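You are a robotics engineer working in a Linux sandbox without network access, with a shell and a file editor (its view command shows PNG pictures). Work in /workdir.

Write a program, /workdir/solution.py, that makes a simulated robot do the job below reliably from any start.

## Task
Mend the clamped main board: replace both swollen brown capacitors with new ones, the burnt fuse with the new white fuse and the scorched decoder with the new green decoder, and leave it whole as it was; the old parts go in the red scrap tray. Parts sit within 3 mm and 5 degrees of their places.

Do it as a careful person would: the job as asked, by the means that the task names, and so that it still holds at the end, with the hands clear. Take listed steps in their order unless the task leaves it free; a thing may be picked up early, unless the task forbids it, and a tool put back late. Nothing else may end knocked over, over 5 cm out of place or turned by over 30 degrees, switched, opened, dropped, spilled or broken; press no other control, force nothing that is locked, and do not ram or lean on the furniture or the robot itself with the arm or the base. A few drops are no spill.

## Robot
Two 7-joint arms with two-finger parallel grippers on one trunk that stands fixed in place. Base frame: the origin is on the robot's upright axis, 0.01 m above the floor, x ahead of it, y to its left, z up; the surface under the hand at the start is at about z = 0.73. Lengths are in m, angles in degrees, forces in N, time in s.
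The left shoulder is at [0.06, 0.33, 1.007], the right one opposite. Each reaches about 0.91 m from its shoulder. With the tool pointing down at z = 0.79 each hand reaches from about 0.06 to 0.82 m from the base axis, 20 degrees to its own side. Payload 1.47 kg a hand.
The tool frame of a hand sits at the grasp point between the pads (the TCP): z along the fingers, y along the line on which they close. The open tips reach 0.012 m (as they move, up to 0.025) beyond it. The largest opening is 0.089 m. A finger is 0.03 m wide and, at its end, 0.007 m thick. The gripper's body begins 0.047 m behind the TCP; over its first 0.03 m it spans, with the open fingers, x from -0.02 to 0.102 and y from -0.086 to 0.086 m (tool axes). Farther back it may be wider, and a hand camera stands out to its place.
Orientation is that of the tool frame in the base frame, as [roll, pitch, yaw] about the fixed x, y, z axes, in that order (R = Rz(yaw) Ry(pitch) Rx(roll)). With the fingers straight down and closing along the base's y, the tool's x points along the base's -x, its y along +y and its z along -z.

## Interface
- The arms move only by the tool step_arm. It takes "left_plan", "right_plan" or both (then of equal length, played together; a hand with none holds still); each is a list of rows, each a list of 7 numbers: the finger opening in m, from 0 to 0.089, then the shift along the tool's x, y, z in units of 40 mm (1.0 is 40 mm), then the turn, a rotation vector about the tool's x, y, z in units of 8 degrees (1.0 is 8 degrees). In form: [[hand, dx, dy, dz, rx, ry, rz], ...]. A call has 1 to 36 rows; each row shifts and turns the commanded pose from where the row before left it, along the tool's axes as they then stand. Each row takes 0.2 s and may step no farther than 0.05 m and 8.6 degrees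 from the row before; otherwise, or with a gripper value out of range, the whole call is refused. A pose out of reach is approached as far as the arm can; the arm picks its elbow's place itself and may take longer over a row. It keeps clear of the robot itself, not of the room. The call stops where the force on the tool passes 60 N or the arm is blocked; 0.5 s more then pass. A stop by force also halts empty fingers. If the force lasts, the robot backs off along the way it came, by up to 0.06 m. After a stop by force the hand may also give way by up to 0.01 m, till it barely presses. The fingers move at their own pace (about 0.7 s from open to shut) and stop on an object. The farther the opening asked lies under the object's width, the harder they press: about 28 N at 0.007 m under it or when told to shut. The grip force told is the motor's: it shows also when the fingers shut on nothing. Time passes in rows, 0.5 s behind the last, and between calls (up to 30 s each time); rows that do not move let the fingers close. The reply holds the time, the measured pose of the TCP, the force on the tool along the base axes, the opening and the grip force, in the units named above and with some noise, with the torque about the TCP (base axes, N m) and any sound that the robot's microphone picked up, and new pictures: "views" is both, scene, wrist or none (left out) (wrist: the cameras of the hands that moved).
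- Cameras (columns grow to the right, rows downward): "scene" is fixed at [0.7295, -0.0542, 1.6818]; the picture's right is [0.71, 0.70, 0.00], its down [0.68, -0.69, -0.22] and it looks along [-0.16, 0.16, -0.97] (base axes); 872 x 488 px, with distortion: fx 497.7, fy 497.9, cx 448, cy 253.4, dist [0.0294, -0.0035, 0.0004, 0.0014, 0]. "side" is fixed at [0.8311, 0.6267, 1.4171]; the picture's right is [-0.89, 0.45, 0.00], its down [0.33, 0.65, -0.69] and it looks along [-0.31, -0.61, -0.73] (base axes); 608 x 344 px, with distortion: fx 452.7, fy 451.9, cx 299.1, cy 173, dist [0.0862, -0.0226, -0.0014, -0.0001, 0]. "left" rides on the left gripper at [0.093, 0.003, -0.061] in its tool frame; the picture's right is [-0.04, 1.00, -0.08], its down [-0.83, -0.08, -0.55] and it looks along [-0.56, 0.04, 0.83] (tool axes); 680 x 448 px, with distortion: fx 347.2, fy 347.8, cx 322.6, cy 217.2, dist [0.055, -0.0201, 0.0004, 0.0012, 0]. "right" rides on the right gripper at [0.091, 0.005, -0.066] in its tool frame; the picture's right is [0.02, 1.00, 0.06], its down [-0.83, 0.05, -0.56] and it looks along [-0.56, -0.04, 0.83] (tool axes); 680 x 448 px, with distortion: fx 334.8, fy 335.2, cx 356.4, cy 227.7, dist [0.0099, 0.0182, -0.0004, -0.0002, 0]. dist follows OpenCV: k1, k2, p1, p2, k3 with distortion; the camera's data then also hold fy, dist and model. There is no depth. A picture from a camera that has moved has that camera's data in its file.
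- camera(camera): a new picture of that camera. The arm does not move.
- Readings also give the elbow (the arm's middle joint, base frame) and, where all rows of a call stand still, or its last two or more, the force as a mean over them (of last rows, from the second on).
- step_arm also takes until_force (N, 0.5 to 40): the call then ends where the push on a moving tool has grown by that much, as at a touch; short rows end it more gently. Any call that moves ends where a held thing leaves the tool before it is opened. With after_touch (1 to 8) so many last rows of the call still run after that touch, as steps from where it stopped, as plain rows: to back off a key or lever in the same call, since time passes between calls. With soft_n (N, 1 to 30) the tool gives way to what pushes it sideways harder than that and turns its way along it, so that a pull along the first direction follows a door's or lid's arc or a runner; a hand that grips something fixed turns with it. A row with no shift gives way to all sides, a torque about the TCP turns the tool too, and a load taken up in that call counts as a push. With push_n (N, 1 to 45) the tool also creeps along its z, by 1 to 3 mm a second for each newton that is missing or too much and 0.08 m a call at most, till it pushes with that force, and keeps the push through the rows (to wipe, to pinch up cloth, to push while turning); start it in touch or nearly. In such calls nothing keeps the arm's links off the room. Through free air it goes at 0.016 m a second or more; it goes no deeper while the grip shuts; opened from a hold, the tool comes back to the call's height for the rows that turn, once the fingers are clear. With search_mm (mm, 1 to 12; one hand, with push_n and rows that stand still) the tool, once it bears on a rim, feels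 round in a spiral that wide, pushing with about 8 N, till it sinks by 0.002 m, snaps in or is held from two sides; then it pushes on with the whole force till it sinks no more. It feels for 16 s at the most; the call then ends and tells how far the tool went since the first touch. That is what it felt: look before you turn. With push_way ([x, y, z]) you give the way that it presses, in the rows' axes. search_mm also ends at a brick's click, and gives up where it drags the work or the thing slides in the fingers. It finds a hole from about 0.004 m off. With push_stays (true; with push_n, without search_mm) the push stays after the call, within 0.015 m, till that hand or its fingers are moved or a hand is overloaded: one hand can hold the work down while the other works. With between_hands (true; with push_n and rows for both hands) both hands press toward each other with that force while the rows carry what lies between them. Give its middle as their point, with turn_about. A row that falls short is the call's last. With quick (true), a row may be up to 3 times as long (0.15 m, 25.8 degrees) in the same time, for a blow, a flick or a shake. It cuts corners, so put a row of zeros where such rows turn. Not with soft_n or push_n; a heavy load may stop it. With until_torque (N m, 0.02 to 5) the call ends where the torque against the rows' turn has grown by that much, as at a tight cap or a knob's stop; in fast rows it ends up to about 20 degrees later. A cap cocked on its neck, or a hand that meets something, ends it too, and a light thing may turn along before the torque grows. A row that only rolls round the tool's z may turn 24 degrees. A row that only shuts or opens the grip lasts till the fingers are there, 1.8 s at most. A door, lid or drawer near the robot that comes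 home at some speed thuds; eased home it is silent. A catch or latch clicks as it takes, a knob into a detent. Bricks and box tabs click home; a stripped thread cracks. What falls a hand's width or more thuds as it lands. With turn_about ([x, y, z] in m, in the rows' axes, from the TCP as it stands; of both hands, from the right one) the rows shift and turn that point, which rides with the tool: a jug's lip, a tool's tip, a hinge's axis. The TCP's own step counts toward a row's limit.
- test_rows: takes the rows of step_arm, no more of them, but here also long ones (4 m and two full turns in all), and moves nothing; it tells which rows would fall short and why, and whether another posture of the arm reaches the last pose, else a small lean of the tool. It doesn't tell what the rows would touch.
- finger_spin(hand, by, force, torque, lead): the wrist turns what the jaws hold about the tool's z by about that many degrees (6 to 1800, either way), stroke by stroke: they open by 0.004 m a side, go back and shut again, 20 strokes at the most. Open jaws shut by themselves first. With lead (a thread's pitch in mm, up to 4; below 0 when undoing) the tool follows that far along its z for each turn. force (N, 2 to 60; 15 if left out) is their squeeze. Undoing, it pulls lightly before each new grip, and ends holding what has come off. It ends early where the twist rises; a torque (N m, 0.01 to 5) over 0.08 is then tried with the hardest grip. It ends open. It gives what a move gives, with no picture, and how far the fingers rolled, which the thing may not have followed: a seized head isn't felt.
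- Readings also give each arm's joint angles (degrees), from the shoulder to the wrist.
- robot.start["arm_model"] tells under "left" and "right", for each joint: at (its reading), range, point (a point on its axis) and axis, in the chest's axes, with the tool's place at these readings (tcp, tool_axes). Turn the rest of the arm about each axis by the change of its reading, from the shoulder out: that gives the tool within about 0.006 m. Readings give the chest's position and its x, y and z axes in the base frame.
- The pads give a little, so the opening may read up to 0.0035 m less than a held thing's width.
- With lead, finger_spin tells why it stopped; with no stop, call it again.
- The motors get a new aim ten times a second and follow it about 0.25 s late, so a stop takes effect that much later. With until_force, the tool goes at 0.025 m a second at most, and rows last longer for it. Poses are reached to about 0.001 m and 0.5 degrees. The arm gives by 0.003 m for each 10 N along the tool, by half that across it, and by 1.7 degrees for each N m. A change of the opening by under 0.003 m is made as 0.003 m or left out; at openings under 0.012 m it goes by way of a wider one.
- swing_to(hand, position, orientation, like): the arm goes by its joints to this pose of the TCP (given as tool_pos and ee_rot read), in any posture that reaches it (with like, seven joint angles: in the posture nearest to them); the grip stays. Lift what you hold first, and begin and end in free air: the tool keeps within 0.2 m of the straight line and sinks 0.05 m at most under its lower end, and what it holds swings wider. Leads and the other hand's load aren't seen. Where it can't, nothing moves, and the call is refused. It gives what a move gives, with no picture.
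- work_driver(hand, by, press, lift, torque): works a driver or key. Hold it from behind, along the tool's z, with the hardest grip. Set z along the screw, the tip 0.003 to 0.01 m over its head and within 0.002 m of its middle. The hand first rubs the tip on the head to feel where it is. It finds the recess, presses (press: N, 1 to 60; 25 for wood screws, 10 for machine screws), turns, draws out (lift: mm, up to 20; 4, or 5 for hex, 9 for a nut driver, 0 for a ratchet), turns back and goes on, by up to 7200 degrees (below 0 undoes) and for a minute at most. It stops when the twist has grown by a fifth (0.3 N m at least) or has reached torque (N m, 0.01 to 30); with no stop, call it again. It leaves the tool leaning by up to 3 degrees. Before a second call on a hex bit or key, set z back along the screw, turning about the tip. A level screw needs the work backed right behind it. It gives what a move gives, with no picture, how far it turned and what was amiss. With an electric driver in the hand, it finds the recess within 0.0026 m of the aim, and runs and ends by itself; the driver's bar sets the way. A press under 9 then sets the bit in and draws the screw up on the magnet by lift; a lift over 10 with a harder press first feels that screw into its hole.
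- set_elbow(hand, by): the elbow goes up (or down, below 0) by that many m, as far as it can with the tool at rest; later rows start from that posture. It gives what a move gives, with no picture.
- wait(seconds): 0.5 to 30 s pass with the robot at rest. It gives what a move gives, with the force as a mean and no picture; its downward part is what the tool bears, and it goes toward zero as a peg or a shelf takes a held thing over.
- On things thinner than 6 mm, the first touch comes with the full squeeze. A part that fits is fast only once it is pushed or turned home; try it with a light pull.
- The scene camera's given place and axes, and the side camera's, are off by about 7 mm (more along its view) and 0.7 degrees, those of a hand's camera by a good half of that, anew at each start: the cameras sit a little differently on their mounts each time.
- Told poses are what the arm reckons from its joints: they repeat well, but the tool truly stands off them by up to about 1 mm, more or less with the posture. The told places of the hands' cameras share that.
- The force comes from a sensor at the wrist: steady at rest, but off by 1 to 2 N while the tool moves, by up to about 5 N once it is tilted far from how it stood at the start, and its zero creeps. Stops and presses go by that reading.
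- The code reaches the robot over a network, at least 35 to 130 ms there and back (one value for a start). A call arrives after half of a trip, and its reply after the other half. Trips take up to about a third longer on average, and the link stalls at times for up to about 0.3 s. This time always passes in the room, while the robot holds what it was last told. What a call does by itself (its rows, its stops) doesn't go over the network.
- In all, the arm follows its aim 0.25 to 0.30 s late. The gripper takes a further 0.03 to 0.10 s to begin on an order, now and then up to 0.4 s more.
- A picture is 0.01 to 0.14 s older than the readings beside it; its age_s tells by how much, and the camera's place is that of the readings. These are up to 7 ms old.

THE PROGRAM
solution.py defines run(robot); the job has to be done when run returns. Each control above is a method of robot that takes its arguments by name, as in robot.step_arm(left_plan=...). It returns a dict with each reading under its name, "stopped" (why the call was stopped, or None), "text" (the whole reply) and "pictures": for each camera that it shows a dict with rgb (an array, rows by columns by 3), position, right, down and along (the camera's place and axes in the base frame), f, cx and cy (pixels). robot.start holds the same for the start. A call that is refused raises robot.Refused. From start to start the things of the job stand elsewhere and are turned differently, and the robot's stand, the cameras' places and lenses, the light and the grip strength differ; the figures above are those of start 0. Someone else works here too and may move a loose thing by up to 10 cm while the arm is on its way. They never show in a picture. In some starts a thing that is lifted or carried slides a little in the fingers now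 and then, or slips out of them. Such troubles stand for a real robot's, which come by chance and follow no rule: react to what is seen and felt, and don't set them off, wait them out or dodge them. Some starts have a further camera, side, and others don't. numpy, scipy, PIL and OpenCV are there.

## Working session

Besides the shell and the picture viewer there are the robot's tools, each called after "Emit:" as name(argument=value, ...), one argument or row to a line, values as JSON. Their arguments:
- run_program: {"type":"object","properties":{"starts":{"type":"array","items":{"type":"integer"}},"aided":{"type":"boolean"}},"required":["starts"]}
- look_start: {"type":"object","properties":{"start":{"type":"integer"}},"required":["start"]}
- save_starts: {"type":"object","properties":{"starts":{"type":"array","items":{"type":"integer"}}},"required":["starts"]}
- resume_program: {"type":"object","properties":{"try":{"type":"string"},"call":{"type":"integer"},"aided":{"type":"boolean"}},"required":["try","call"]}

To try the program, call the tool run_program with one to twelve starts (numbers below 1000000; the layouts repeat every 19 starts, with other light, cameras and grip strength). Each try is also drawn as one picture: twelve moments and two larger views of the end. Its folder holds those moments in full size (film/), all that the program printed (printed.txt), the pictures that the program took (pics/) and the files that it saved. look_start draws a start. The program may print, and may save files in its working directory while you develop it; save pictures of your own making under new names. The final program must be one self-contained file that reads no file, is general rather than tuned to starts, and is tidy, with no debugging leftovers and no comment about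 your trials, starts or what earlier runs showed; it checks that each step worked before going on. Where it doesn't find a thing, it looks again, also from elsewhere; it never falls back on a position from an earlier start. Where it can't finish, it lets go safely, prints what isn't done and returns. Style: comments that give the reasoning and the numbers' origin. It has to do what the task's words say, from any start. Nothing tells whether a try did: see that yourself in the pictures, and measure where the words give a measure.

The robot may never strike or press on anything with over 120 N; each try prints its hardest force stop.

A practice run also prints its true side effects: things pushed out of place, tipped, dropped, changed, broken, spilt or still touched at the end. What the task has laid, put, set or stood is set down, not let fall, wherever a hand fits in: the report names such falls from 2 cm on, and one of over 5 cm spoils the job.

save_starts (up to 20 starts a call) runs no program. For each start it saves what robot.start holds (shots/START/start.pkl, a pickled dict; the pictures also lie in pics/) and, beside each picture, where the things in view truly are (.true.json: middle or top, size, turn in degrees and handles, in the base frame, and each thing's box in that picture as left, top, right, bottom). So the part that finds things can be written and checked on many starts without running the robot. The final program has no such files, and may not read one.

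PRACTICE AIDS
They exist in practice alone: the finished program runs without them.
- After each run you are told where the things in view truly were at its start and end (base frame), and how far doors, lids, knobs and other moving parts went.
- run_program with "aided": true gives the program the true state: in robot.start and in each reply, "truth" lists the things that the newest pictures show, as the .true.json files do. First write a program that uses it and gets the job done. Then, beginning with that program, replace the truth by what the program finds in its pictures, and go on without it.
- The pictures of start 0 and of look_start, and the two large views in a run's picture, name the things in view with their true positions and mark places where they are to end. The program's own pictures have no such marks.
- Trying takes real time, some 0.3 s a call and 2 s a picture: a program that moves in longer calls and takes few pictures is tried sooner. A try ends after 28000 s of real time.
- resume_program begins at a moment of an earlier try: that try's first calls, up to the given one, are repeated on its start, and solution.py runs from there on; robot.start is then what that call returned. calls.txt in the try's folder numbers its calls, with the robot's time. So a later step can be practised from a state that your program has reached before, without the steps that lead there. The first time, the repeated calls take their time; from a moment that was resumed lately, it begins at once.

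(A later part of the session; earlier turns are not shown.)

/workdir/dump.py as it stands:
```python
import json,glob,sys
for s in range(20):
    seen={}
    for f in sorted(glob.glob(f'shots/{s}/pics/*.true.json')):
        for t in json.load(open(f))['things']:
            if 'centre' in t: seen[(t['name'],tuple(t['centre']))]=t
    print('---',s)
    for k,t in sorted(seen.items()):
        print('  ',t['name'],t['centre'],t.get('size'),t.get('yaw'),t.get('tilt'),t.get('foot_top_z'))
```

View /workdir/pics/m1.png

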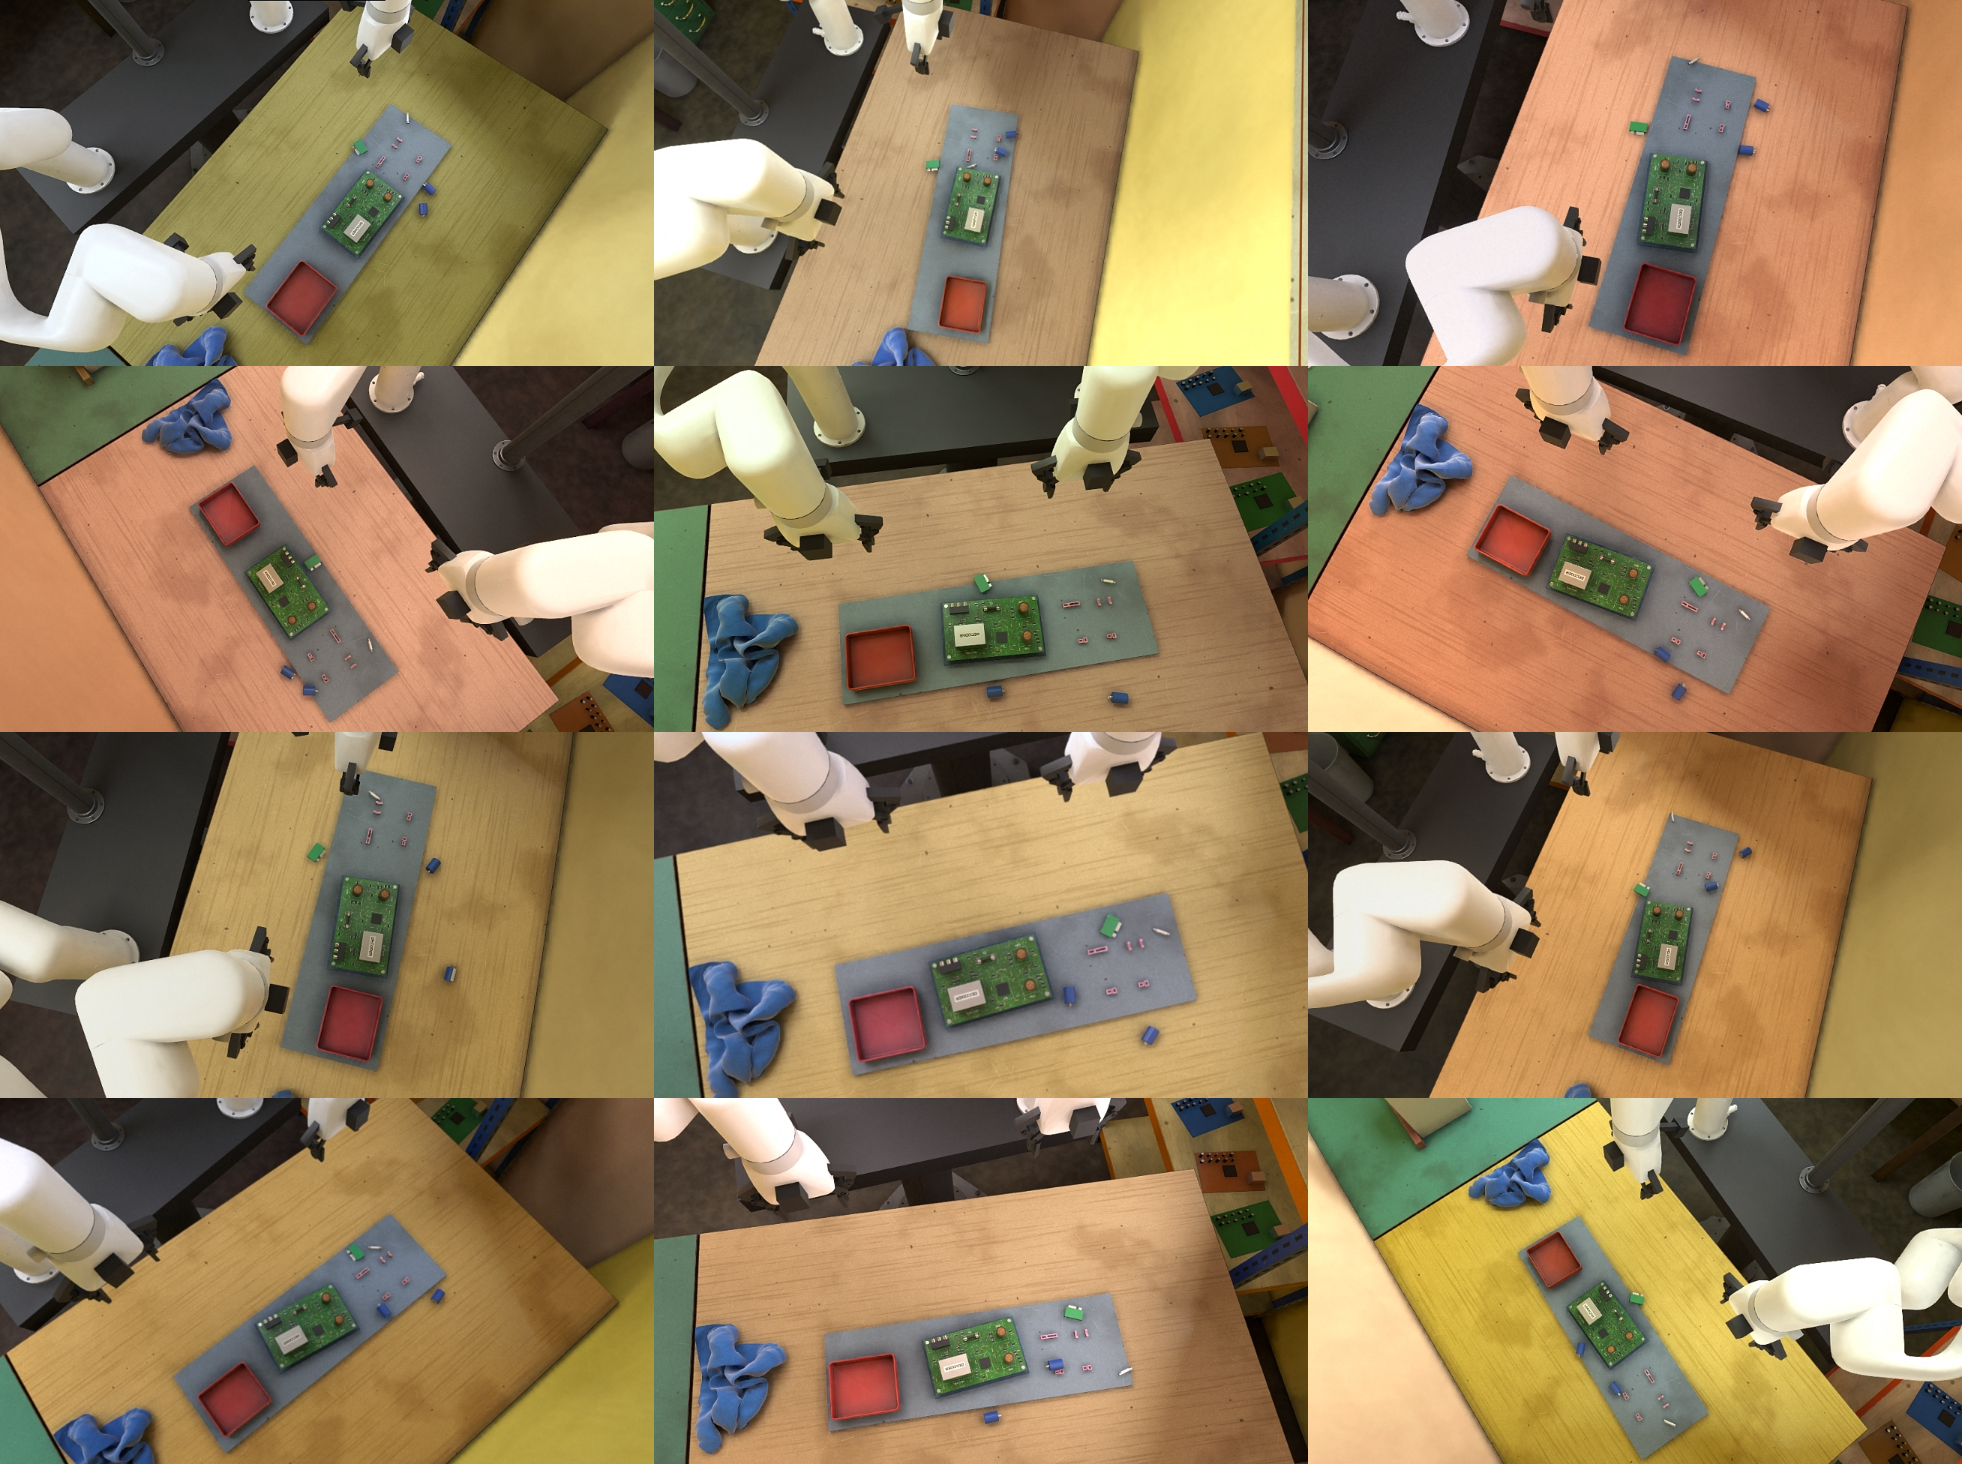

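```bash
cd /workdir; python3 dump.py | tail -n +148 | grep -v -e swollen -e burnt -e cloth -e cover; python3 - <<'E'
import pickle
for s in range(20):
    d=pickle.load(open(f'shots/{s}/start.pkl','rb'))
    p=d['pictures']
    print(s,d['left_tool_pos'],d['right_tool_pos'],d['left_ee_rot'],d['left_joint angles'],[ (k,p[k]['f'],p[k]['model']) for k in p], p['scene']['position'])
E
```

```text
--- 12
   clamped main board [0.616, -0.043, 0.765] [0.199, 0.124, 0.036] -86.0 0 [0.747, 0.783]
   new blue capacitor [0.71, 0.089, 0.757] [0.021, 0.021, 0.034] -169.0 90 [0.747, 0.768]
   new blue capacitor [0.736, -0.135, 0.757] [0.021, 0.021, 0.034] 3.0 90 [0.747, 0.768]
   new green decoder [0.492, 0.122, 0.743] [0.038, 0.008, 0.028] 168.0 90 [0.739, 0.747]
   new white fuse [0.733, 0.238, 0.742] [0.03, 0.006, 0.006] -167.0 0 [0.739, 0.745]
   red scrap tray [0.677, -0.29, 0.761] [0.136, 0.116, 0.028] -86.0 0 [0.747, 0.774]
   slate work mat [0.639, -0.062, 0.748] [0.619, 0.197, 0.018] -86.0 0 [0.739, 0.757]
--- 13
   clamped main board [0.603, -0.03, 0.764] [0.207, 0.129, 0.037] -85.0 0 [0.746, 0.783]
   new blue capacitor [0.732, -0.025, 0.749] [0.021, 0.021, 0.036] -3.0 90 [0.738, 0.759]
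   new blue capacitor [0.737, 0.26, 0.749] [0.021, 0.021, 0.036] -114.0 90 [0.735, 0.763]
   new green decoder [0.546, 0.146, 0.75] [0.039, 0.008, 0.029] -126.0 90 [0.746, 0.754]
   new white fuse [0.573, 0.216, 0.749] [0.031, 0.006, 0.006] -166.0 0 [0.746, 0.752]
   slate work mat [0.607, -0.036, 0.747] [0.644, 0.205, 0.019] -90.0 0 [0.738, 0.757]
--- 14
   clamped main board [0.606, 0.003, 0.764] [0.207, 0.129, 0.037] -90.0 0 [0.745, 0.782]
   new blue capacitor [0.711, 0.106, 0.748] [0.022, 0.022, 0.036] -88.0 90 [0.735, 0.76]
   new blue capacitor [0.723, 0.043, 0.748] [0.022, 0.022, 0.036] -144.0 90 [0.737, 0.759]
   new green decoder [0.471, 0.037, 0.746] [0.039, 0.008, 0.029] 9.0 88 [0.737, 0.755]
   new white fuse [0.542, 0.214, 0.748] [0.031, 0.006, 0.006] 148.0 0 [0.745, 0.751]
   red scrap tray [0.604, -0.255, 0.759] [0.126, 0.103, 0.027] -91.0 0 [0.745, 0.772]
   slate work mat [0.584, -0.015, 0.747] [0.645, 0.205, 0.019] -91.0 0 [0.737, 0.756]
--- 15
   clamped main board [0.583, 0.027, 0.775] [0.212, 0.132, 0.038] -93.0 0 [0.756, 0.794]
   new blue capacitor [0.713, 0.046, 0.759] [0.022, 0.022, 0.036] -109.0 90 [0.748, 0.77]
   new blue capacitor [0.72, -0.042, 0.759] [0.022, 0.022, 0.036] -4.0 90 [0.746, 0.772]
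   new green decoder [0.47, 0.223, 0.756] [0.04, 0.008, 0.029] 38.0 83 [0.747, 0.765]
   new white fuse [0.558, 0.344, 0.759] [0.032, 0.006, 0.006] -77.0 0 [0.756, 0.762]
   red scrap tray [0.607, -0.182, 0.769] [0.136, 0.103, 0.027] -92.0 0 [0.756, 0.783]
   slate work mat [0.591, 0.064, 0.758] [0.66, 0.21, 0.019] -92.0 0 [0.748, 0.767]
--- 16
   clamped main board [0.57, -0.094, 0.775] [0.212, 0.132, 0.038] -95.0 0 [0.756, 0.794]
   new blue capacitor [0.573, 0.071, 0.767] [0.022, 0.022, 0.036] 11.0 90 [0.756, 0.778]
   new blue capacitor [0.724, 0.2, 0.759] [0.022, 0.022, 0.036] 64.0 90 [0.748, 0.77]
   new green decoder [0.484, 0.118, 0.76] [0.04, 0.008, 0.029] 87.0 90 [0.756, 0.764]
   new white fuse [0.54, 0.206, 0.759] [0.032, 0.006, 0.006] -148.0 0 [0.756, 0.762]
   red scrap tray [0.6, -0.299, 0.771] [0.135, 0.114, 0.03] -90.0 0 [0.756, 0.786]
   slate work mat [0.577, -0.054, 0.757] [0.659, 0.21, 0.019] -90.0 0 [0.748, 0.767]
--- 17
   clamped main board [0.616, -0.162, 0.771] [0.21, 0.131, 0.038] -92.0 0 [0.752, 0.79]
   new blue capacitor [0.651, -0.038, 0.763] [0.022, 0.022, 0.036] 85.0 90 [0.752, 0.774]
   new blue capacitor [0.778, 0.006, 0.755] [0.022, 0.022, 0.036] -168.0 90 [0.744, 0.766]
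   new green decoder [0.491, 0.01, 0.748] [0.04, 0.008, 0.029] 56.0 90 [0.744, 0.752]
   new white fuse [0.72, 0.166, 0.755] [0.032, 0.006, 0.006] -33.0 0 [0.752, 0.758]
   red scrap tray [0.627, -0.365, 0.767] [0.138, 0.111, 0.03] -94.0 0 [0.752, 0.782]
   slate work mat [0.619, -0.121, 0.754] [0.654, 0.208, 0.019] -94.0 0 [0.744, 0.763]
--- 18
   clamped main board [0.644, 0.017, 0.763] [0.202, 0.126, 0.036] -86.0 0 [0.745, 0.781]
   new blue capacitor [0.634, 0.28, 0.755] [0.021, 0.021, 0.035] 76.0 90 [0.743, 0.768]
   new blue capacitor [0.736, 0.137, 0.755] [0.021, 0.021, 0.035] 131.0 89 [0.743, 0.768]
   new green decoder [0.5, 0.223, 0.741] [0.038, 0.008, 0.028] 100.0 90 [0.737, 0.745]
   new white fuse [0.594, 0.267, 0.748] [0.031, 0.006, 0.006] -119.0 0 [0.745, 0.751]
   red scrap tray [0.705, -0.213, 0.759] [0.124, 0.111, 0.028] -83.0 0 [0.745, 0.773]
   slate work mat [0.654, 0.017, 0.746] [0.63, 0.2, 0.018] -83.0 0 [0.737, 0.755]
--- 19
   clamped main board [0.653, 0.088, 0.756] [0.202, 0.126, 0.036] -84.0 0 [0.738, 0.774]
   new blue capacitor [0.733, 0.256, 0.74] [0.021, 0.021, 0.035] 86.0 90 [0.728, 0.753]
   new blue capacitor [0.761, 0.202, 0.74] [0.021, 0.021, 0.035] -45.0 90 [0.73, 0.751]
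   new green decoder [0.526, 0.212, 0.741] [0.038, 0.008, 0.028] 167.0 90 [0.738, 0.745]
   new white fuse [0.562, 0.364, 0.741] [0.031, 0.006, 0.006] 135.0 0 [0.738, 0.744]
   red scrap tray [0.691, -0.164, 0.751] [0.14, 0.115, 0.027] -83.0 0 [0.738, 0.765]
   slate work mat [0.638, 0.065, 0.739] [0.629, 0.2, 0.018] -83.0 0 [0.73, 0.748]
0 [0.4656, 0.3212, 0.9797] [0.5864, -0.2155, 0.9887] [180.0, 0.0, -180.0] [80.9, -39.2, -65.3, 125.8, -36.3, 76.1, -148.5] [('scene', 497.7, 'radial'), ('right', 334.8, 'radial'), ('left', 347.2, 'radial'), ('side', 452.7, 'radial')] [ 0.7295 -0.0542  1.6818]
1 [0.4381, 0.1497, 1.0499] [0.3748, -0.2718, 1.0797] [-180.0, 0.0, 180.0] [49.0, -12.7, -21.1, 115.7, -4.6, 76.1, -150.4] [('scene', 476.7, 'radial'), ('right', 403.0, 'radial'), ('left', 384.6, 'radial'), ('side', 471.0, 'radial')] [ 0.6513 -0.3293  1.7278]
2 [0.4161, 0.2026, 1.0929] [0.5188, -0.2039, 0.9878] [180.0, 0.0, 179.9] [72.0, -27.3, -40.1, 115.0, -17.2, 86.6, -143.8] [('scene', 628.4, 'radial'), ('right', 352.9, 'radial'), ('left', 399.5, 'radial'), ('side', 457.2, 'radial')] [ 0.6416 -0.2544  1.6996]
3 [0.3603, 0.1525, 1.098] [0.4203, -0.1938, 1.0108] [180.0, 0.0, 179.9] [50.2, -25.8, -14.9, 119.3, -6.4, 85.8, -142.9] [('scene', 512.4, 'radial'), ('right', 363.9, 'radial'), ('left', 364.8, 'radial'), ('side', 436.3, 'radial')] [0.5711 0.0463 1.7293]
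4 [0.4417, 0.1385, 1.0086] [0.4957, -0.2664, 0.9976] [-180.0, 0.0, -180.0] [46.8, -10.1, -18.8, 120.3, -3.5, 69.3, -150.5] [('scene', 592.9, 'radial'), ('right', 352.2, 'radial'), ('left', 405.8, 'radial'), ('side', 367.4, 'radial')] [ 0.7985 -0.0735  1.6642]
5 [0.4313, 0.1675, 1.0109] [0.4174, -0.2, 1.0248] [180.0, 0.0, 179.9] [39.2, -14.3, -14.1, 124.1, -3.6, 69.8, -153.3] [('scene', 583.5, 'radial'), ('right', 372.8, 'radial'), ('left', 339.1, 'radial'), ('side', 348.1, 'radial')] [ 0.6269 -0.034   1.6909]
6 [0.505, 0.0827, 1.0152] [0.431, -0.3191, 1.0444] [180.0, 0.0, 180.0] [10.3, 6.5, 19.9, 101.7, -2.4, 72.2, -149.2] [('scene', 572.0, 'radial'), ('right', 363.9, 'radial'), ('left', 381.9, 'radial'), ('side', 397.0, 'radial')] [ 0.5226 -0.2974  1.6799]
7 [0.4305, 0.1701, 1.051] [0.4285, -0.174, 1.0737] [180.0, 0.0, -179.9] [52.1, -16.4, -25.0, 118.3, -7.1, 76.7, -150.3] [('scene', 691.5, 'radial'), ('right', 329.6, 'radial'), ('left', 373.9, 'radial'), ('side', 366.8, 'radial')] [ 0.7032 -0.021   1.7204]
8 [0.4274, 0.1777, 1.0802] [0.4315, -0.1671, 1.0404] [180.0, 0.0, 180.0] [73.3, -22.2, -41.3, 114.1, -14.5, 83.2, -144.1] [('scene', 521.7, 'radial'), ('right', 370.1, 'radial'), ('left', 382.3, 'radial'), ('side', 357.9, 'radial')] [ 0.6726 -0.2238  1.6883]
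9 [0.459, 0.2723, 1.0099] [0.43, -0.1708, 1.0723] [-179.9, 0.1, 180.0] [89.5, -42.5, -62.6, 122.2, -37.2, 82.5, -139.7] [('scene', 557.7, 'radial'), ('right', 333.1, 'radial'), ('left', 397.0, 'radial'), ('side', 461.8, 'radial')] [ 0.7862 -0.1159  1.6904]
10 [0.41, 0.2143, 1.0978] [0.4163, -0.2024, 1.0785] [180.0, 0.0, -180.0] [81.9, -34.5, -45.3, 115.0, -23.7, 90.7, -138.3] [('scene', 610.8, 'radial'), ('right', 348.3, 'radial'), ('left', 356.1, 'radial'), ('side', 332.7, 'radial')] [ 0.8059 -0.033   1.7324]
11 [0.4123, 0.2101, 1.023] [0.4398, -0.1449, 1.0576] [-179.9, 0.1, 179.9] [71.1, -29.9, -42.7, 127.5, -20.4, 76.2, -142.7] [('scene', 469.3, 'radial'), ('right', 355.6, 'radial'), ('left', 327.4, 'radial'), ('side', 451.8, 'radial')] [0.6319 0.1697 1.7165]
12 [0.3682, 0.1341, 1.0763] [0.5135, -0.2828, 0.9999] [180.0, 0.0, -179.9] [44.0, -22.4, -9.3, 120.7, -3.6, 81.4, -144.0] [('scene', 468.0, 'radial'), ('right', 311.7, 'radial'), ('left', 368.5, 'radial'), ('side', 391.0, 'radial')] [ 0.7377 -0.1597  1.7348]
13 [0.4081, 0.2189, 1.0633] [0.3698, -0.1282, 1.0929] [180.0, 0.0, -180.0] [70.5, -31.4, -40.5, 122.0, -19.9, 83.3, -143.1] [('scene', 664.5, 'radial'), ('right', 331.4, 'radial'), ('left', 380.4, 'radial'), ('side', 331.0, 'radial')] [ 0.772  -0.0136  1.7208]
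14 [0.458, 0.1948, 1.0248] [0.6213, -0.2345, 0.9887] [179.9, -0.1, -180.0] [76.1, -18.6, -50.4, 118.8, -14.9, 73.9, -148.6] [('scene', 671.1, 'radial'), ('right', 408.5, 'radial'), ('left', 389.7, 'radial'), ('side', 466.4, 'radial')] [ 0.3929 -0.1312  1.6764]
15 [0.4061, 0.2216, 1.0546] [0.3779, -0.102, 1.0739] [180.0, 0.0, 180.0] [90.1, -44.5, -50.8, 122.4, -32.8, 89.4, -130.8] [('scene', 497.3, 'radial'), ('right', 338.9, 'radial'), ('left', 399.7, 'radial'), ('side', 454.9, 'radial')] [ 0.7374 -0.0893  1.6876]
16 [0.4267, 0.1787, 1.0254] [0.396, -0.2393, 1.0754] [180.0, 0.0, 179.9] [73.1, -22.8, -43.2, 123.1, -16.0, 74.4, -143.5] [('scene', 511.3, 'radial'), ('right', 326.7, 'radial'), ('left', 393.7, 'radial'), ('side', 334.1, 'radial')] [ 0.5701 -0.1268  1.7463]
17 [0.4599, 0.0527, 0.9725] [0.3854, -0.2564, 1.072] [180.0, 0.0, 179.9] [25.5, 3.1, 9.4, 112.4, -0.6, 64.5, -144.9] [('scene', 653.5, 'radial'), ('right', 381.7, 'radial'), ('left', 369.4, 'radial'), ('side', 363.5, 'radial')] [ 0.3038 -0.0966  1.7138]
18 [0.4141, 0.208, 1.0363] [0.4478, -0.1174, 1.038] [-179.9, 0.0, -179.9] [71.0, -29.1, -42.0, 125.0, -19.4, 78.1, -143.0] [('scene', 531.6, 'radial'), ('right', 364.6, 'radial'), ('left', 372.4, 'radial'), ('side', 461.8, 'radial')] [ 0.5936 -0.1973  1.6862]
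19 [0.4258, 0.2537, 1.0021] [0.4406, -0.1415, 1.0617] [180.0, 0.0, 179.9] [72.7, -33.5, -50.0, 129.6, -26.0, 75.1, -145.1] [('scene', 642.0, 'radial'), ('right', 370.7, 'radial'), ('left', 394.1, 'radial'), ('side', 471.0, 'radial')] [0.7111 0.0623 1.716 ]
```

```bash
cd /workdir; mkdir -p dev; cat > dev/base.py <<'E'
import numpy as np, cv2, pickle
from scipy.spatial.transform import Rotation as Rot

def unit(v):
    v=np.asarray(v,float); return v/np.linalg.norm(v)
def frame(z,y):
    z=unit(z); y=np.asarray(y,float); y=unit(y-z*(y@z)); return np.column_stack([np.cross(y,z),y,z])
def rz(a): return Rot.from_euler('z',a,degrees=True).as_matrix()
def ry(a): return Rot.from_euler('y',a,degrees=True).as_matrix()
def rx(a): return Rot.from_euler('x',a,degrees=True).as_matrix()
DOWN=np.diag([-1.,1,-1])
class Arm:
    def __init__(s,robot,h):
        s.robot=robot; s.h=h; s.read(robot.start); s.p=s.mp.copy(); s.R=s.mR.copy(); s.g=s.w if s.ff<1 else 0.0
    def read(s,r):
        h=s.h; s.last=r
        s.mp=np.array(r[h+'_tool_pos']); s.mR=Rot.from_euler('xyz',r[h+'_ee_rot'],degrees=True).as_matrix()
        s.F=np.array(r[h+'_force']); s.w=r[h+'_grip_width']; s.ff=r[h+'_finger_force']; s.q=r[h+'_joint angles']
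    def rows(s,p,R,g,step=0.04,ang=8):
        rv=Rot.from_matrix(s.R.T@R).as_rotvec()
        n=max(1,int(np.ceil(np.linalg.norm(p-s.p)/step)),int(np.ceil(np.degrees(np.linalg.norm(rv))/ang)))
        out=[];Rc=s.R.copy()
        for i in range(n):
            out.append([float(g)]+list(Rc.T@(p-s.p)/n/0.04)+list(np.degrees(rv)/n/8))
            Rc=Rc@Rot.from_rotvec(rv/n).as_matrix()
        return out
    def move(s,p=None,R=None,g=None,step=0.04,ang=8,still=0,verbose=True,**k):
        p=s.p if p is None else np.array(p,float); R=s.R if R is None else R
        if g is not None: s.g=g
        rows=s.rows(p,R,s.g,step,ang)+[[s.g,0,0,0,0,0,0]]*still
        for i in range(0,len(rows),36):
            r=s.robot.step_arm(**{s.h+'_plan':rows[i:i+36]},**k); s.read(r)
            if r['stopped']: break
        if r['stopped'] or 'push_n' in k or 'soft_n' in k: s.p=s.mp.copy(); s.R=s.mR.copy()
        else: s.p=p.copy(); s.R=R.copy()
        if verbose: print(s.h,'t',r['time'],'tgt',np.round(p,4),'err',np.round((s.mp-p)*1000,1),'rot',np.round(np.degrees(Rot.from_matrix(s.mR@R.T).as_rotvec()),1),'F',s.F,'w',s.w,s.ff,'stop',r['stopped'],{a:b for a,b in r.items() if 'sound' in a or 'heard' in a})
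        return r
    def swing(s,p,R,**k):
        r=s.robot.swing_to(hand=s.h,position=list(map(float,p)),orientation=list(Rot.from_matrix(R).as_euler('xyz',degrees=True)),**k); s.read(r); s.p=np.array(p,float); s.R=R.copy()
        print('swing',np.round((s.mp-p)*1000,1),s.q,r['stopped'],r['time'])
        return r
    def look(s,name,cam=None):
        cam=cam or s.h
        r=s.robot.camera(camera=cam)
        pickle.dump(r,open(name+'.pkl','wb'))
        return r
def thing(r,name):
    return [t for t in r['truth'] if t['name']==name and 'centre' in t]
E
cat > dev/e1.py <<'E'
def run(robot):
    print(robot.start['truth'])
    L=Arm(robot,'left'); s=robot.start
    def view(name,c,yaw=0,tilt=0,d=0.13):
        R=rz(yaw)@DOWN@ry(tilt)
        cam=np.array([0.093,0,-0.061]); ax=np.array([-0.35,0,0.937])
        p=np.array(c)-R@(cam+ax*d)
        L.move(p,R); r=L.look(name)
        return r
    b=thing(s,'clamped main board')[0]['centre']
    r=view('board',b,d=0.2)
    print(r['text']); print(L.last['text'])
    view('board2',b,d=0.15,tilt=20)
    for i,t in enumerate(thing(s,'swollen brown capacitor')): view(f'old{i}',t['centre'],d=0.125)
    view('fuse',thing(s,'burnt fuse')[0]['centre'],d=0.10,tilt=20)
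    view('cover',thing(s,'tin shield cover')[0]['centre'],d=0.12)
    for i,t in enumerate(thing(s,'new blue capacitor')): 
        L.move(L.p+[0,0,0.03]);view(f'new{i}',t['centre'],d=0.10,tilt=20)
    L.move(L.p+[0,0,0.06])
    view('dec',thing(s,'new green decoder')[0]['centre'],d=0.10,tilt=20)
    view('nfuse',thing(s,'new white fuse')[0]['centre'],d=0.10,tilt=20)
    view('holders',[0.62,0.26,0.74],d=0.13,tilt=20)
E
cat dev/base.py dev/e1.py > solution.py
```

```text
(no output)
```

Emit:
run_program(
  starts=[0],
  aided=true,
)

```text
start 0: the program ran to its end; ended at 25 s after 25 calls; force stops 0; side effects: none; picture: runs/002_start0/film.png
truly, at the start (base frame, m): clamped main board middle [0.653, 0.088, 0.756], turned -84.0 degrees; new blue capacitor middle [0.732, 0.256, 0.74], turned 86.0 degrees; new blue capacitor middle [0.761, 0.203, 0.74], turned -45.0 degrees; new white fuse middle [0.562, 0.364, 0.741], turned 135.0 degrees; new green decoder middle [0.526, 0.212, 0.741], turned 167.0 degrees; tin shield cover middle [0.675, 0.045, 0.779], turned -84.0 degrees; swollen brown capacitor middle [0.62, 0.148, 0.78], turned -84.0 degrees; swollen brown capacitor middle [0.675, 0.154, 0.78], turned -84.0 degrees; burnt fuse middle [0.617, 0.086, 0.771], turned -84.0 degrees; red scrap tray top [0.691, -0.164, 0.742], turned -83.0 degrees; red scrap tray middle [0.691, -0.164, 0.751], turned -83.0 degrees; blue cloth middle [0.662, -0.448, 0.751], its own corners [[0.796, -0.481, 0.731], [0.743, -0.411, 0.731], [0.591, -0.392, 0.731], [0.541, -0.543, 0.752]], 28% lying open; slate work mat middle [0.638, 0.065, 0.739], turned -83.0 degrees
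truly, at the end (base frame, m): clamped main board middle [0.653, 0.088, 0.756], turned -84.0 degrees; new blue capacitor middle [0.732, 0.256, 0.74], turned 86.0 degrees; new blue capacitor middle [0.761, 0.203, 0.74], turned -45.0 degrees; new white fuse middle [0.562, 0.364, 0.741], turned 135.0 degrees; new green decoder middle [0.526, 0.212, 0.741], turned 167.0 degrees; tin shield cover middle [0.675, 0.045, 0.779], turned -84.0 degrees; swollen brown capacitor middle [0.62, 0.148, 0.78], turned -84.0 degrees; swollen brown capacitor middle [0.675, 0.154, 0.78], turned -84.0 degrees; burnt fuse middle [0.617, 0.086, 0.771], turned -84.0 degrees; red scrap tray top [0.691, -0.164, 0.742], turned -83.0 degrees; slate work mat middle [0.638, 0.065, 0.739], turned -83.0 degrees; red scrap tray middle [0.691, -0.164, 0.751], turned -83.0 degrees; blue cloth middle [0.662, -0.448, 0.751], its own corners [[0.796, -0.481, 0.731], [0.743, -0.411, 0.731], [0.591, -0.392, 0.731], [0.541, -0.543, 0.752]], 28% lying open
4  0.6] w 0.0888 0.1 stop None {}
taken
time: 3.2
left_tool_pos: [0.6766, 0.0892, 0.8828]
left_ee_rot: [180.0, 0.0, -180.0]
left_force: [-0.4, -0.4, 0.6]
left_moment: [0.07, -0.05, 0.0]
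left_grip_width: 0.0888
left_finger_force: 0.1
left_joint angles: [170.2, -57.3, -122.3, 65.9, -46.4, 79.1, -137.9]
left_elbow: [0.3251, 0.3312, 1.142]
right_tool_pos: [0.5864, -0.2155, 0.9887]
right_ee_rot: [-180.0, 0.0, -179.9]
right_force: [0.3, 0.3, 0.4]
right_moment: [-0.04, 0.04, 0.0]
right_grip_width: 0.0888
right_finger_force: 0.0
right_joint angles: [-45.7, 29.6, 72.4, 96.4, -29.0, 75.8, -148.1]
right_elbow: [0.2072, -0.4092, 1.2542]
left joints allow a turn about the tool's z of: [40.0, -310.0]
chest position: [-0.0001, -0.0002, 1.0072]
chest axes: [[1.0, 0.0, 0.0], [0.0, 1.0, 0.0], [0.0, 0.0, 1.0]]
left t 5.4 tgt [0.7183 0.088  0.8169] err [-30.   -0.7  46.9] rot [  0.1 -14.1  -0. ] F [0.2 0.2 0.2] w 0.0888 0.0 stop None {}
left t 6.8 tgt [0.6692 0.148  0.8361] err [-33.4  -0.8  34.3] rot [  0.1 -14.2  -0.1] F [ 0.1  0.6 -0.2] w 0.0888 0.1 stop None {}
left t 8.1 tgt [0.7243 0.154  0.8361] err [-34.7  -0.1  47.8] rot [  0.  -13.9  -0. ] F [ 0.1 -0.3 -0.2] w 0.0888 0.1 stop None {}
left t 9.5 tgt [0.6827 0.086  0.7819] err [-21.2  -1.   38.3] rot [  0.1 -14.4  -0. ] F [-0.2 -0.6  0.3] w 0.0888 0.0 stop None {}
left t 10.9 tgt [0.726  0.045  0.8304] err [-33.   -0.2  47.7] rot [  0.2 -14.2   0. ] F [-0.2 -0.2 -0.4] w 0.0888 0.2 stop None {}
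left t 11.9 tgt [0.726  0.045  0.8604] err [-40.8  -0.3  47.2] rot [  0.1 -14.2   0. ] F [0.1 0.  0.4] w 0.0888 0.0 stop None {}
left t 14.0 tgt [0.7977 0.256  0.7509] err [-36.8 -39.9  84.3] rot [ -0.1 -18.3   0.1] F [0.2 0.4 0.2] w 0.0888 0.1 stop None {}
left t 15.1 tgt [0.7977 0.256  0.7809] err [-46.  -39.7  83.8] rot [  0.  -18.4   0.1] F [0.3 0.2 0. ] w 0.0888 0.1 stop None {}
left t 16.8 tgt [0.8267 0.203  0.7509] err [-69.9   5.6 109.8] rot [ -0.1 -18.4   0.1] F [-0.1 -0.1  0.1] w 0.0888 0.1 stop None {}
left t 17.9 tgt [0.8267 0.203  0.8109] err [-89.2   4.8 106.1] rot [ -0.1 -18.4   0. ] F [-0.1 -0.2 -0.3] w 0.0888 0.0 stop None {}
left t 20.7 tgt [0.5917 0.212  0.7519] err [-58.3   4.9  35. ] rot [  0.  -18.3   0.1] F [0.  0.2 0.3] w 0.0888 0.0 stop None {}
left t 22.3 tgt [0.6277 0.364  0.7519] err [-60.    4.7  46.7] rot [ -0.2 -18.4   0. ] F [ 0.1 -0.2  0.1] w 0.0888 0.1 stop None {}
left t 24.6 tgt [0.6854 0.26   0.7809] err [-72.2   5.5  63.6] rot [  0.  -18.4   0.1] F [ 0.4 -0.1 -0.1] w 0.0888 0.0 stop None {}
```

```bash
cd /workdir; ls runs/002_start0 runs/002_start0/*/; head -c 6000 runs/002_start0/printed.txt | cut -c1-900; cat runs/002_start0/calls.txt | head -5 | cut -c1-300
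```

```text
runs/002_start0:
board.pkl
board2.pkl
calls.txt
cover.pkl
dec.pkl
film
film.png
fuse.pkl
holders.pkl
new0.pkl
new1.pkl
nfuse.pkl
old0.pkl
old1.pkl
pics
printed.txt
solution.py

runs/002_start0/film/:
00_0s.png
01_0s.png
02_5s.png
03_5s.png
04_11s.png
05_11s.png
06_17s.png
07_17s.png
08_22s.png
09_22s.png
10_25s.png
11_25s.png

runs/002_start0/pics/:
000_left.json
000_left.png
000_right.json
000_right.png
000_scene.json
000_scene.png
000_side.json
000_side.png
002_left.json
002_left.png
005_left.json
005_left.png
007_left.json
007_left.png
009_left.json
009_left.png
011_left.json
011_left.png
014_left.json
014_left.png
017_left.json
017_left.png
021_left.json
021_left.png
024_left.json
024_left.png
027_left.json
027_left.png
029_left.json
029_left.png
[{'name': 'clamped main board', 'centre': [0.653, 0.088, 0.756], 'size': [0.202, 0.126, 0.036], 'yaw': -84.0, 'tilt': 0, 'foot_top_z': [0.738, 0.774]}, {'name': 'new blue capacitor', 'centre': [0.732, 0.256, 0.74], 'size': [0.021, 0.021, 0.035], 'yaw': 86.0, 'tilt': 90, 'foot_top_z': [0.728, 0.753]}, {'name': 'new blue capacitor', 'centre': [0.761, 0.203, 0.74], 'size': [0.021, 0.021, 0.035], 'yaw': -45.0, 'tilt': 90, 'foot_top_z': [0.73, 0.751]}, {'name': 'new white fuse', 'centre': [0.562, 0.364, 0.741], 'size': [0.031, 0.006, 0.006], 'yaw': 135.0, 'tilt': 0, 'foot_top_z': [0.738, 0.744]}, {'name': 'new green decoder', 'centre': [0.526, 0.212, 0.741], 'size': [0.038, 0.008, 0.028], 'yaw': 167.0, 'tilt': 90, 'foot_top_z': [0.738, 0.745]}, {'name': 'tin shield cover', 'centre': [0.675, 0.045, 0.779], 'size': [0.057, 0.04, 0.033], 'yaw': -84.0, 'tilt': 0, 'foot_top_z': [0.762, 0.796]}, {'
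left t 3.2 tgt [0.676  0.088  0.8824] err [0.6 1.2 0.4] rot [0. 0. 0.] F [-0.4 -0.4  0.6] w 0.0888 0.1 stop None {}
taken
time: 3.2
left_tool_pos: [0.6766, 0.0892, 0.8828]
left_ee_rot: [180.0, 0.0, -180.0]
left_force: [-0.4, -0.4, 0.6]
left_moment: [0.07, -0.05, 0.0]
left_grip_width: 0.0888
left_finger_force: 0.1
left_joint angles: [170.2, -57.3, -122.3, 65.9, -46.4, 79.1, -137.9]
left_elbow: [0.3251, 0.3312, 1.142]
right_tool_pos: [0.5864, -0.2155, 0.9887]
right_ee_rot: [-180.0, 0.0, -179.9]
right_force: [0.3, 0.3, 0.4]
right_moment: [-0.04, 0.04, 0.0]
right_grip_width: 0.0888
right_finger_force: 0.0
right_joint angles: [-45.7, 29.6, 72.4, 96.4, -29.0, 75.8, -148.1]
right_elbow: [0.2072, -0.4092, 1.2542]
left joints allow a turn about the tool's z of: [40.0, -310.0]
chest position: [-0.0001, -0.0002, 1.0072]
chest axes: [[1.0, 0.0, 0.0], [0.0, 1.0, 0.0], [0.0, 0.0, 1.0]]
left t 5.4 tgt [0.7183 0.088  0.8169] err [-30.   -0.7  46.9] rot [  0.1 -14.1  -0. ] F [0.2 0.2 0.2] w 0.0888 0.0 stop None {}
left t 6.8 tgt [0.6692 0.148  0.8361] err [-33.4  -0.8  34.3] rot [  0.1 -14.2  -0.1] F [ 0.1  0.6 -0.2] w 0.0888 0.1 stop None {}
left t 8.1 tgt [0.7243 0.154  0.8361] err [-34.7  -0.1  47.8] rot [  0.  -13.9  -0. ] F [ 0.1 -0.3 -0.2] w 0.0888 0.1 stop None {}
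left t 9.5 tgt [0.6827 0.086  0.7819] err [-21.2  -1.   38.3] rot [  0.1 -14.4  -0. ] F [-0.2 -0.6  0.3] w 0.0888 0.0 stop None {}
left t 10.9 tgt [0.726  0.045  0.8304] err [-33.   -0.2  47.7] rot [  0.2 -14.2   0. ] F [-0.2 -0.2 -0.4] w 0.0888 0.2 stop None {}
left t 11.9 tgt [0.726  0.045  0.8604] err [-40.8  -0.3  47.2] rot [  0.1 -14.2   0. ] F [0.1 0.  0.4] w 0.0888 0.0 stop None {}
left t 14.0 tgt [0.7977 0.256  0.7509] err [-36.8 -39.9  84.3] rot [ -0.1 -18.3   0.1] F [0.2 0.4 0.2] w 0.0888 0.1 stop None {}
left t 15.1 tgt [0.7977 0.256  0.7809] err [-46.  -39.7  83.8] rot [  0.  -18.4   0.1] F [0.3 0.2 0. ] w 0.0888 0.1 stop None {}
left t 16.8 tgt [0.8267 0.203  0.7509] err [-69.9   5.6 109.8] rot [ -0.1 -18.4   0.1] F [-0.1 -0.1  0.1] w 0.0888 0.1 stop None {}
left t 17.9 tgt [0.8267 0.203  0.8109] err [-89.2   4.8 106.1] rot [ -0.1 -18.4   0. ] F [-0.1 -0.2 -0.3] w 0.0888 0.0 stop None {}
left t 20.7 tgt [0.5917 0.212  0.7519] err [-58.3   4.9  35. ] rot [  0.  -18.3   0.1] F [0.  0.2 0.3] w 0.0888 0.0 stop None {}
left t 22.3 tgt [0.6277 0.364  0.7519] err [-60.    4.7  46.7] rot [ -0.2 -18.4   0. ] F [ 0.1 -0.2  0.1] w 0.0888 0.1 stop None {}
left t 24.6 tgt [0.6854 0.26   0.7809] err [-72.2   5.5  63.6] rot [  0.  -18.4   0.1] F [ 0.4 -0.1 -0.1] w 0.0888 0.0 stop None {}
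1 3.2 s step_arm
2 3.3 s camera
3 5.4 s step_arm
4 5.5 s camera
5 6.8 s step_arm
```

```bash
cd /workdir; cat > dev/mont.py <<'E'
import cv2,numpy as np,sys,pickle
def mont(ims,cols,out,scale=1):
    ims=[cv2.resize(i,None,fx=scale,fy=scale,interpolation=cv2.INTER_CUBIC if scale>1 else cv2.INTER_AREA) for i in ims]
    h=max(i.shape[0] for i in ims); w=max(i.shape[1] for i in ims)
    rows=(len(ims)+cols-1)//cols
    M=np.zeros((rows*h,cols*w,3),np.uint8)
    for k,i in enumerate(ims): M[k//cols*h:k//cols*h+i.shape[0],k%cols*w:k%cols*w+i.shape[1]]=i
    cv2.imwrite(out,M)
def load(f):
    if f.endswith('.pkl'):
        r=pickle.load(open(f,'rb')); im=list(r['pictures'].values())[0]['rgb'][:,:,::-1].copy()
    else: im=cv2.imread(f)
    cv2.putText(im,f.split('/')[-1],(3,12),0,0.45,(0,255,255),1)
    return im
if __name__=='__main__':
    mont([load(f) for f in sys.argv[3:]],int(sys.argv[1]),'/workdir/pics/m.png',float(sys.argv[2]))
E
cd runs/002_start0; python3 ../../dev/mont.py 3 1 board.pkl board2.pkl old0.pkl fuse.pkl new0.pkl new1.pkl dec.pkl nfuse.pkl holders.pkl
```

```text
(no output)
```

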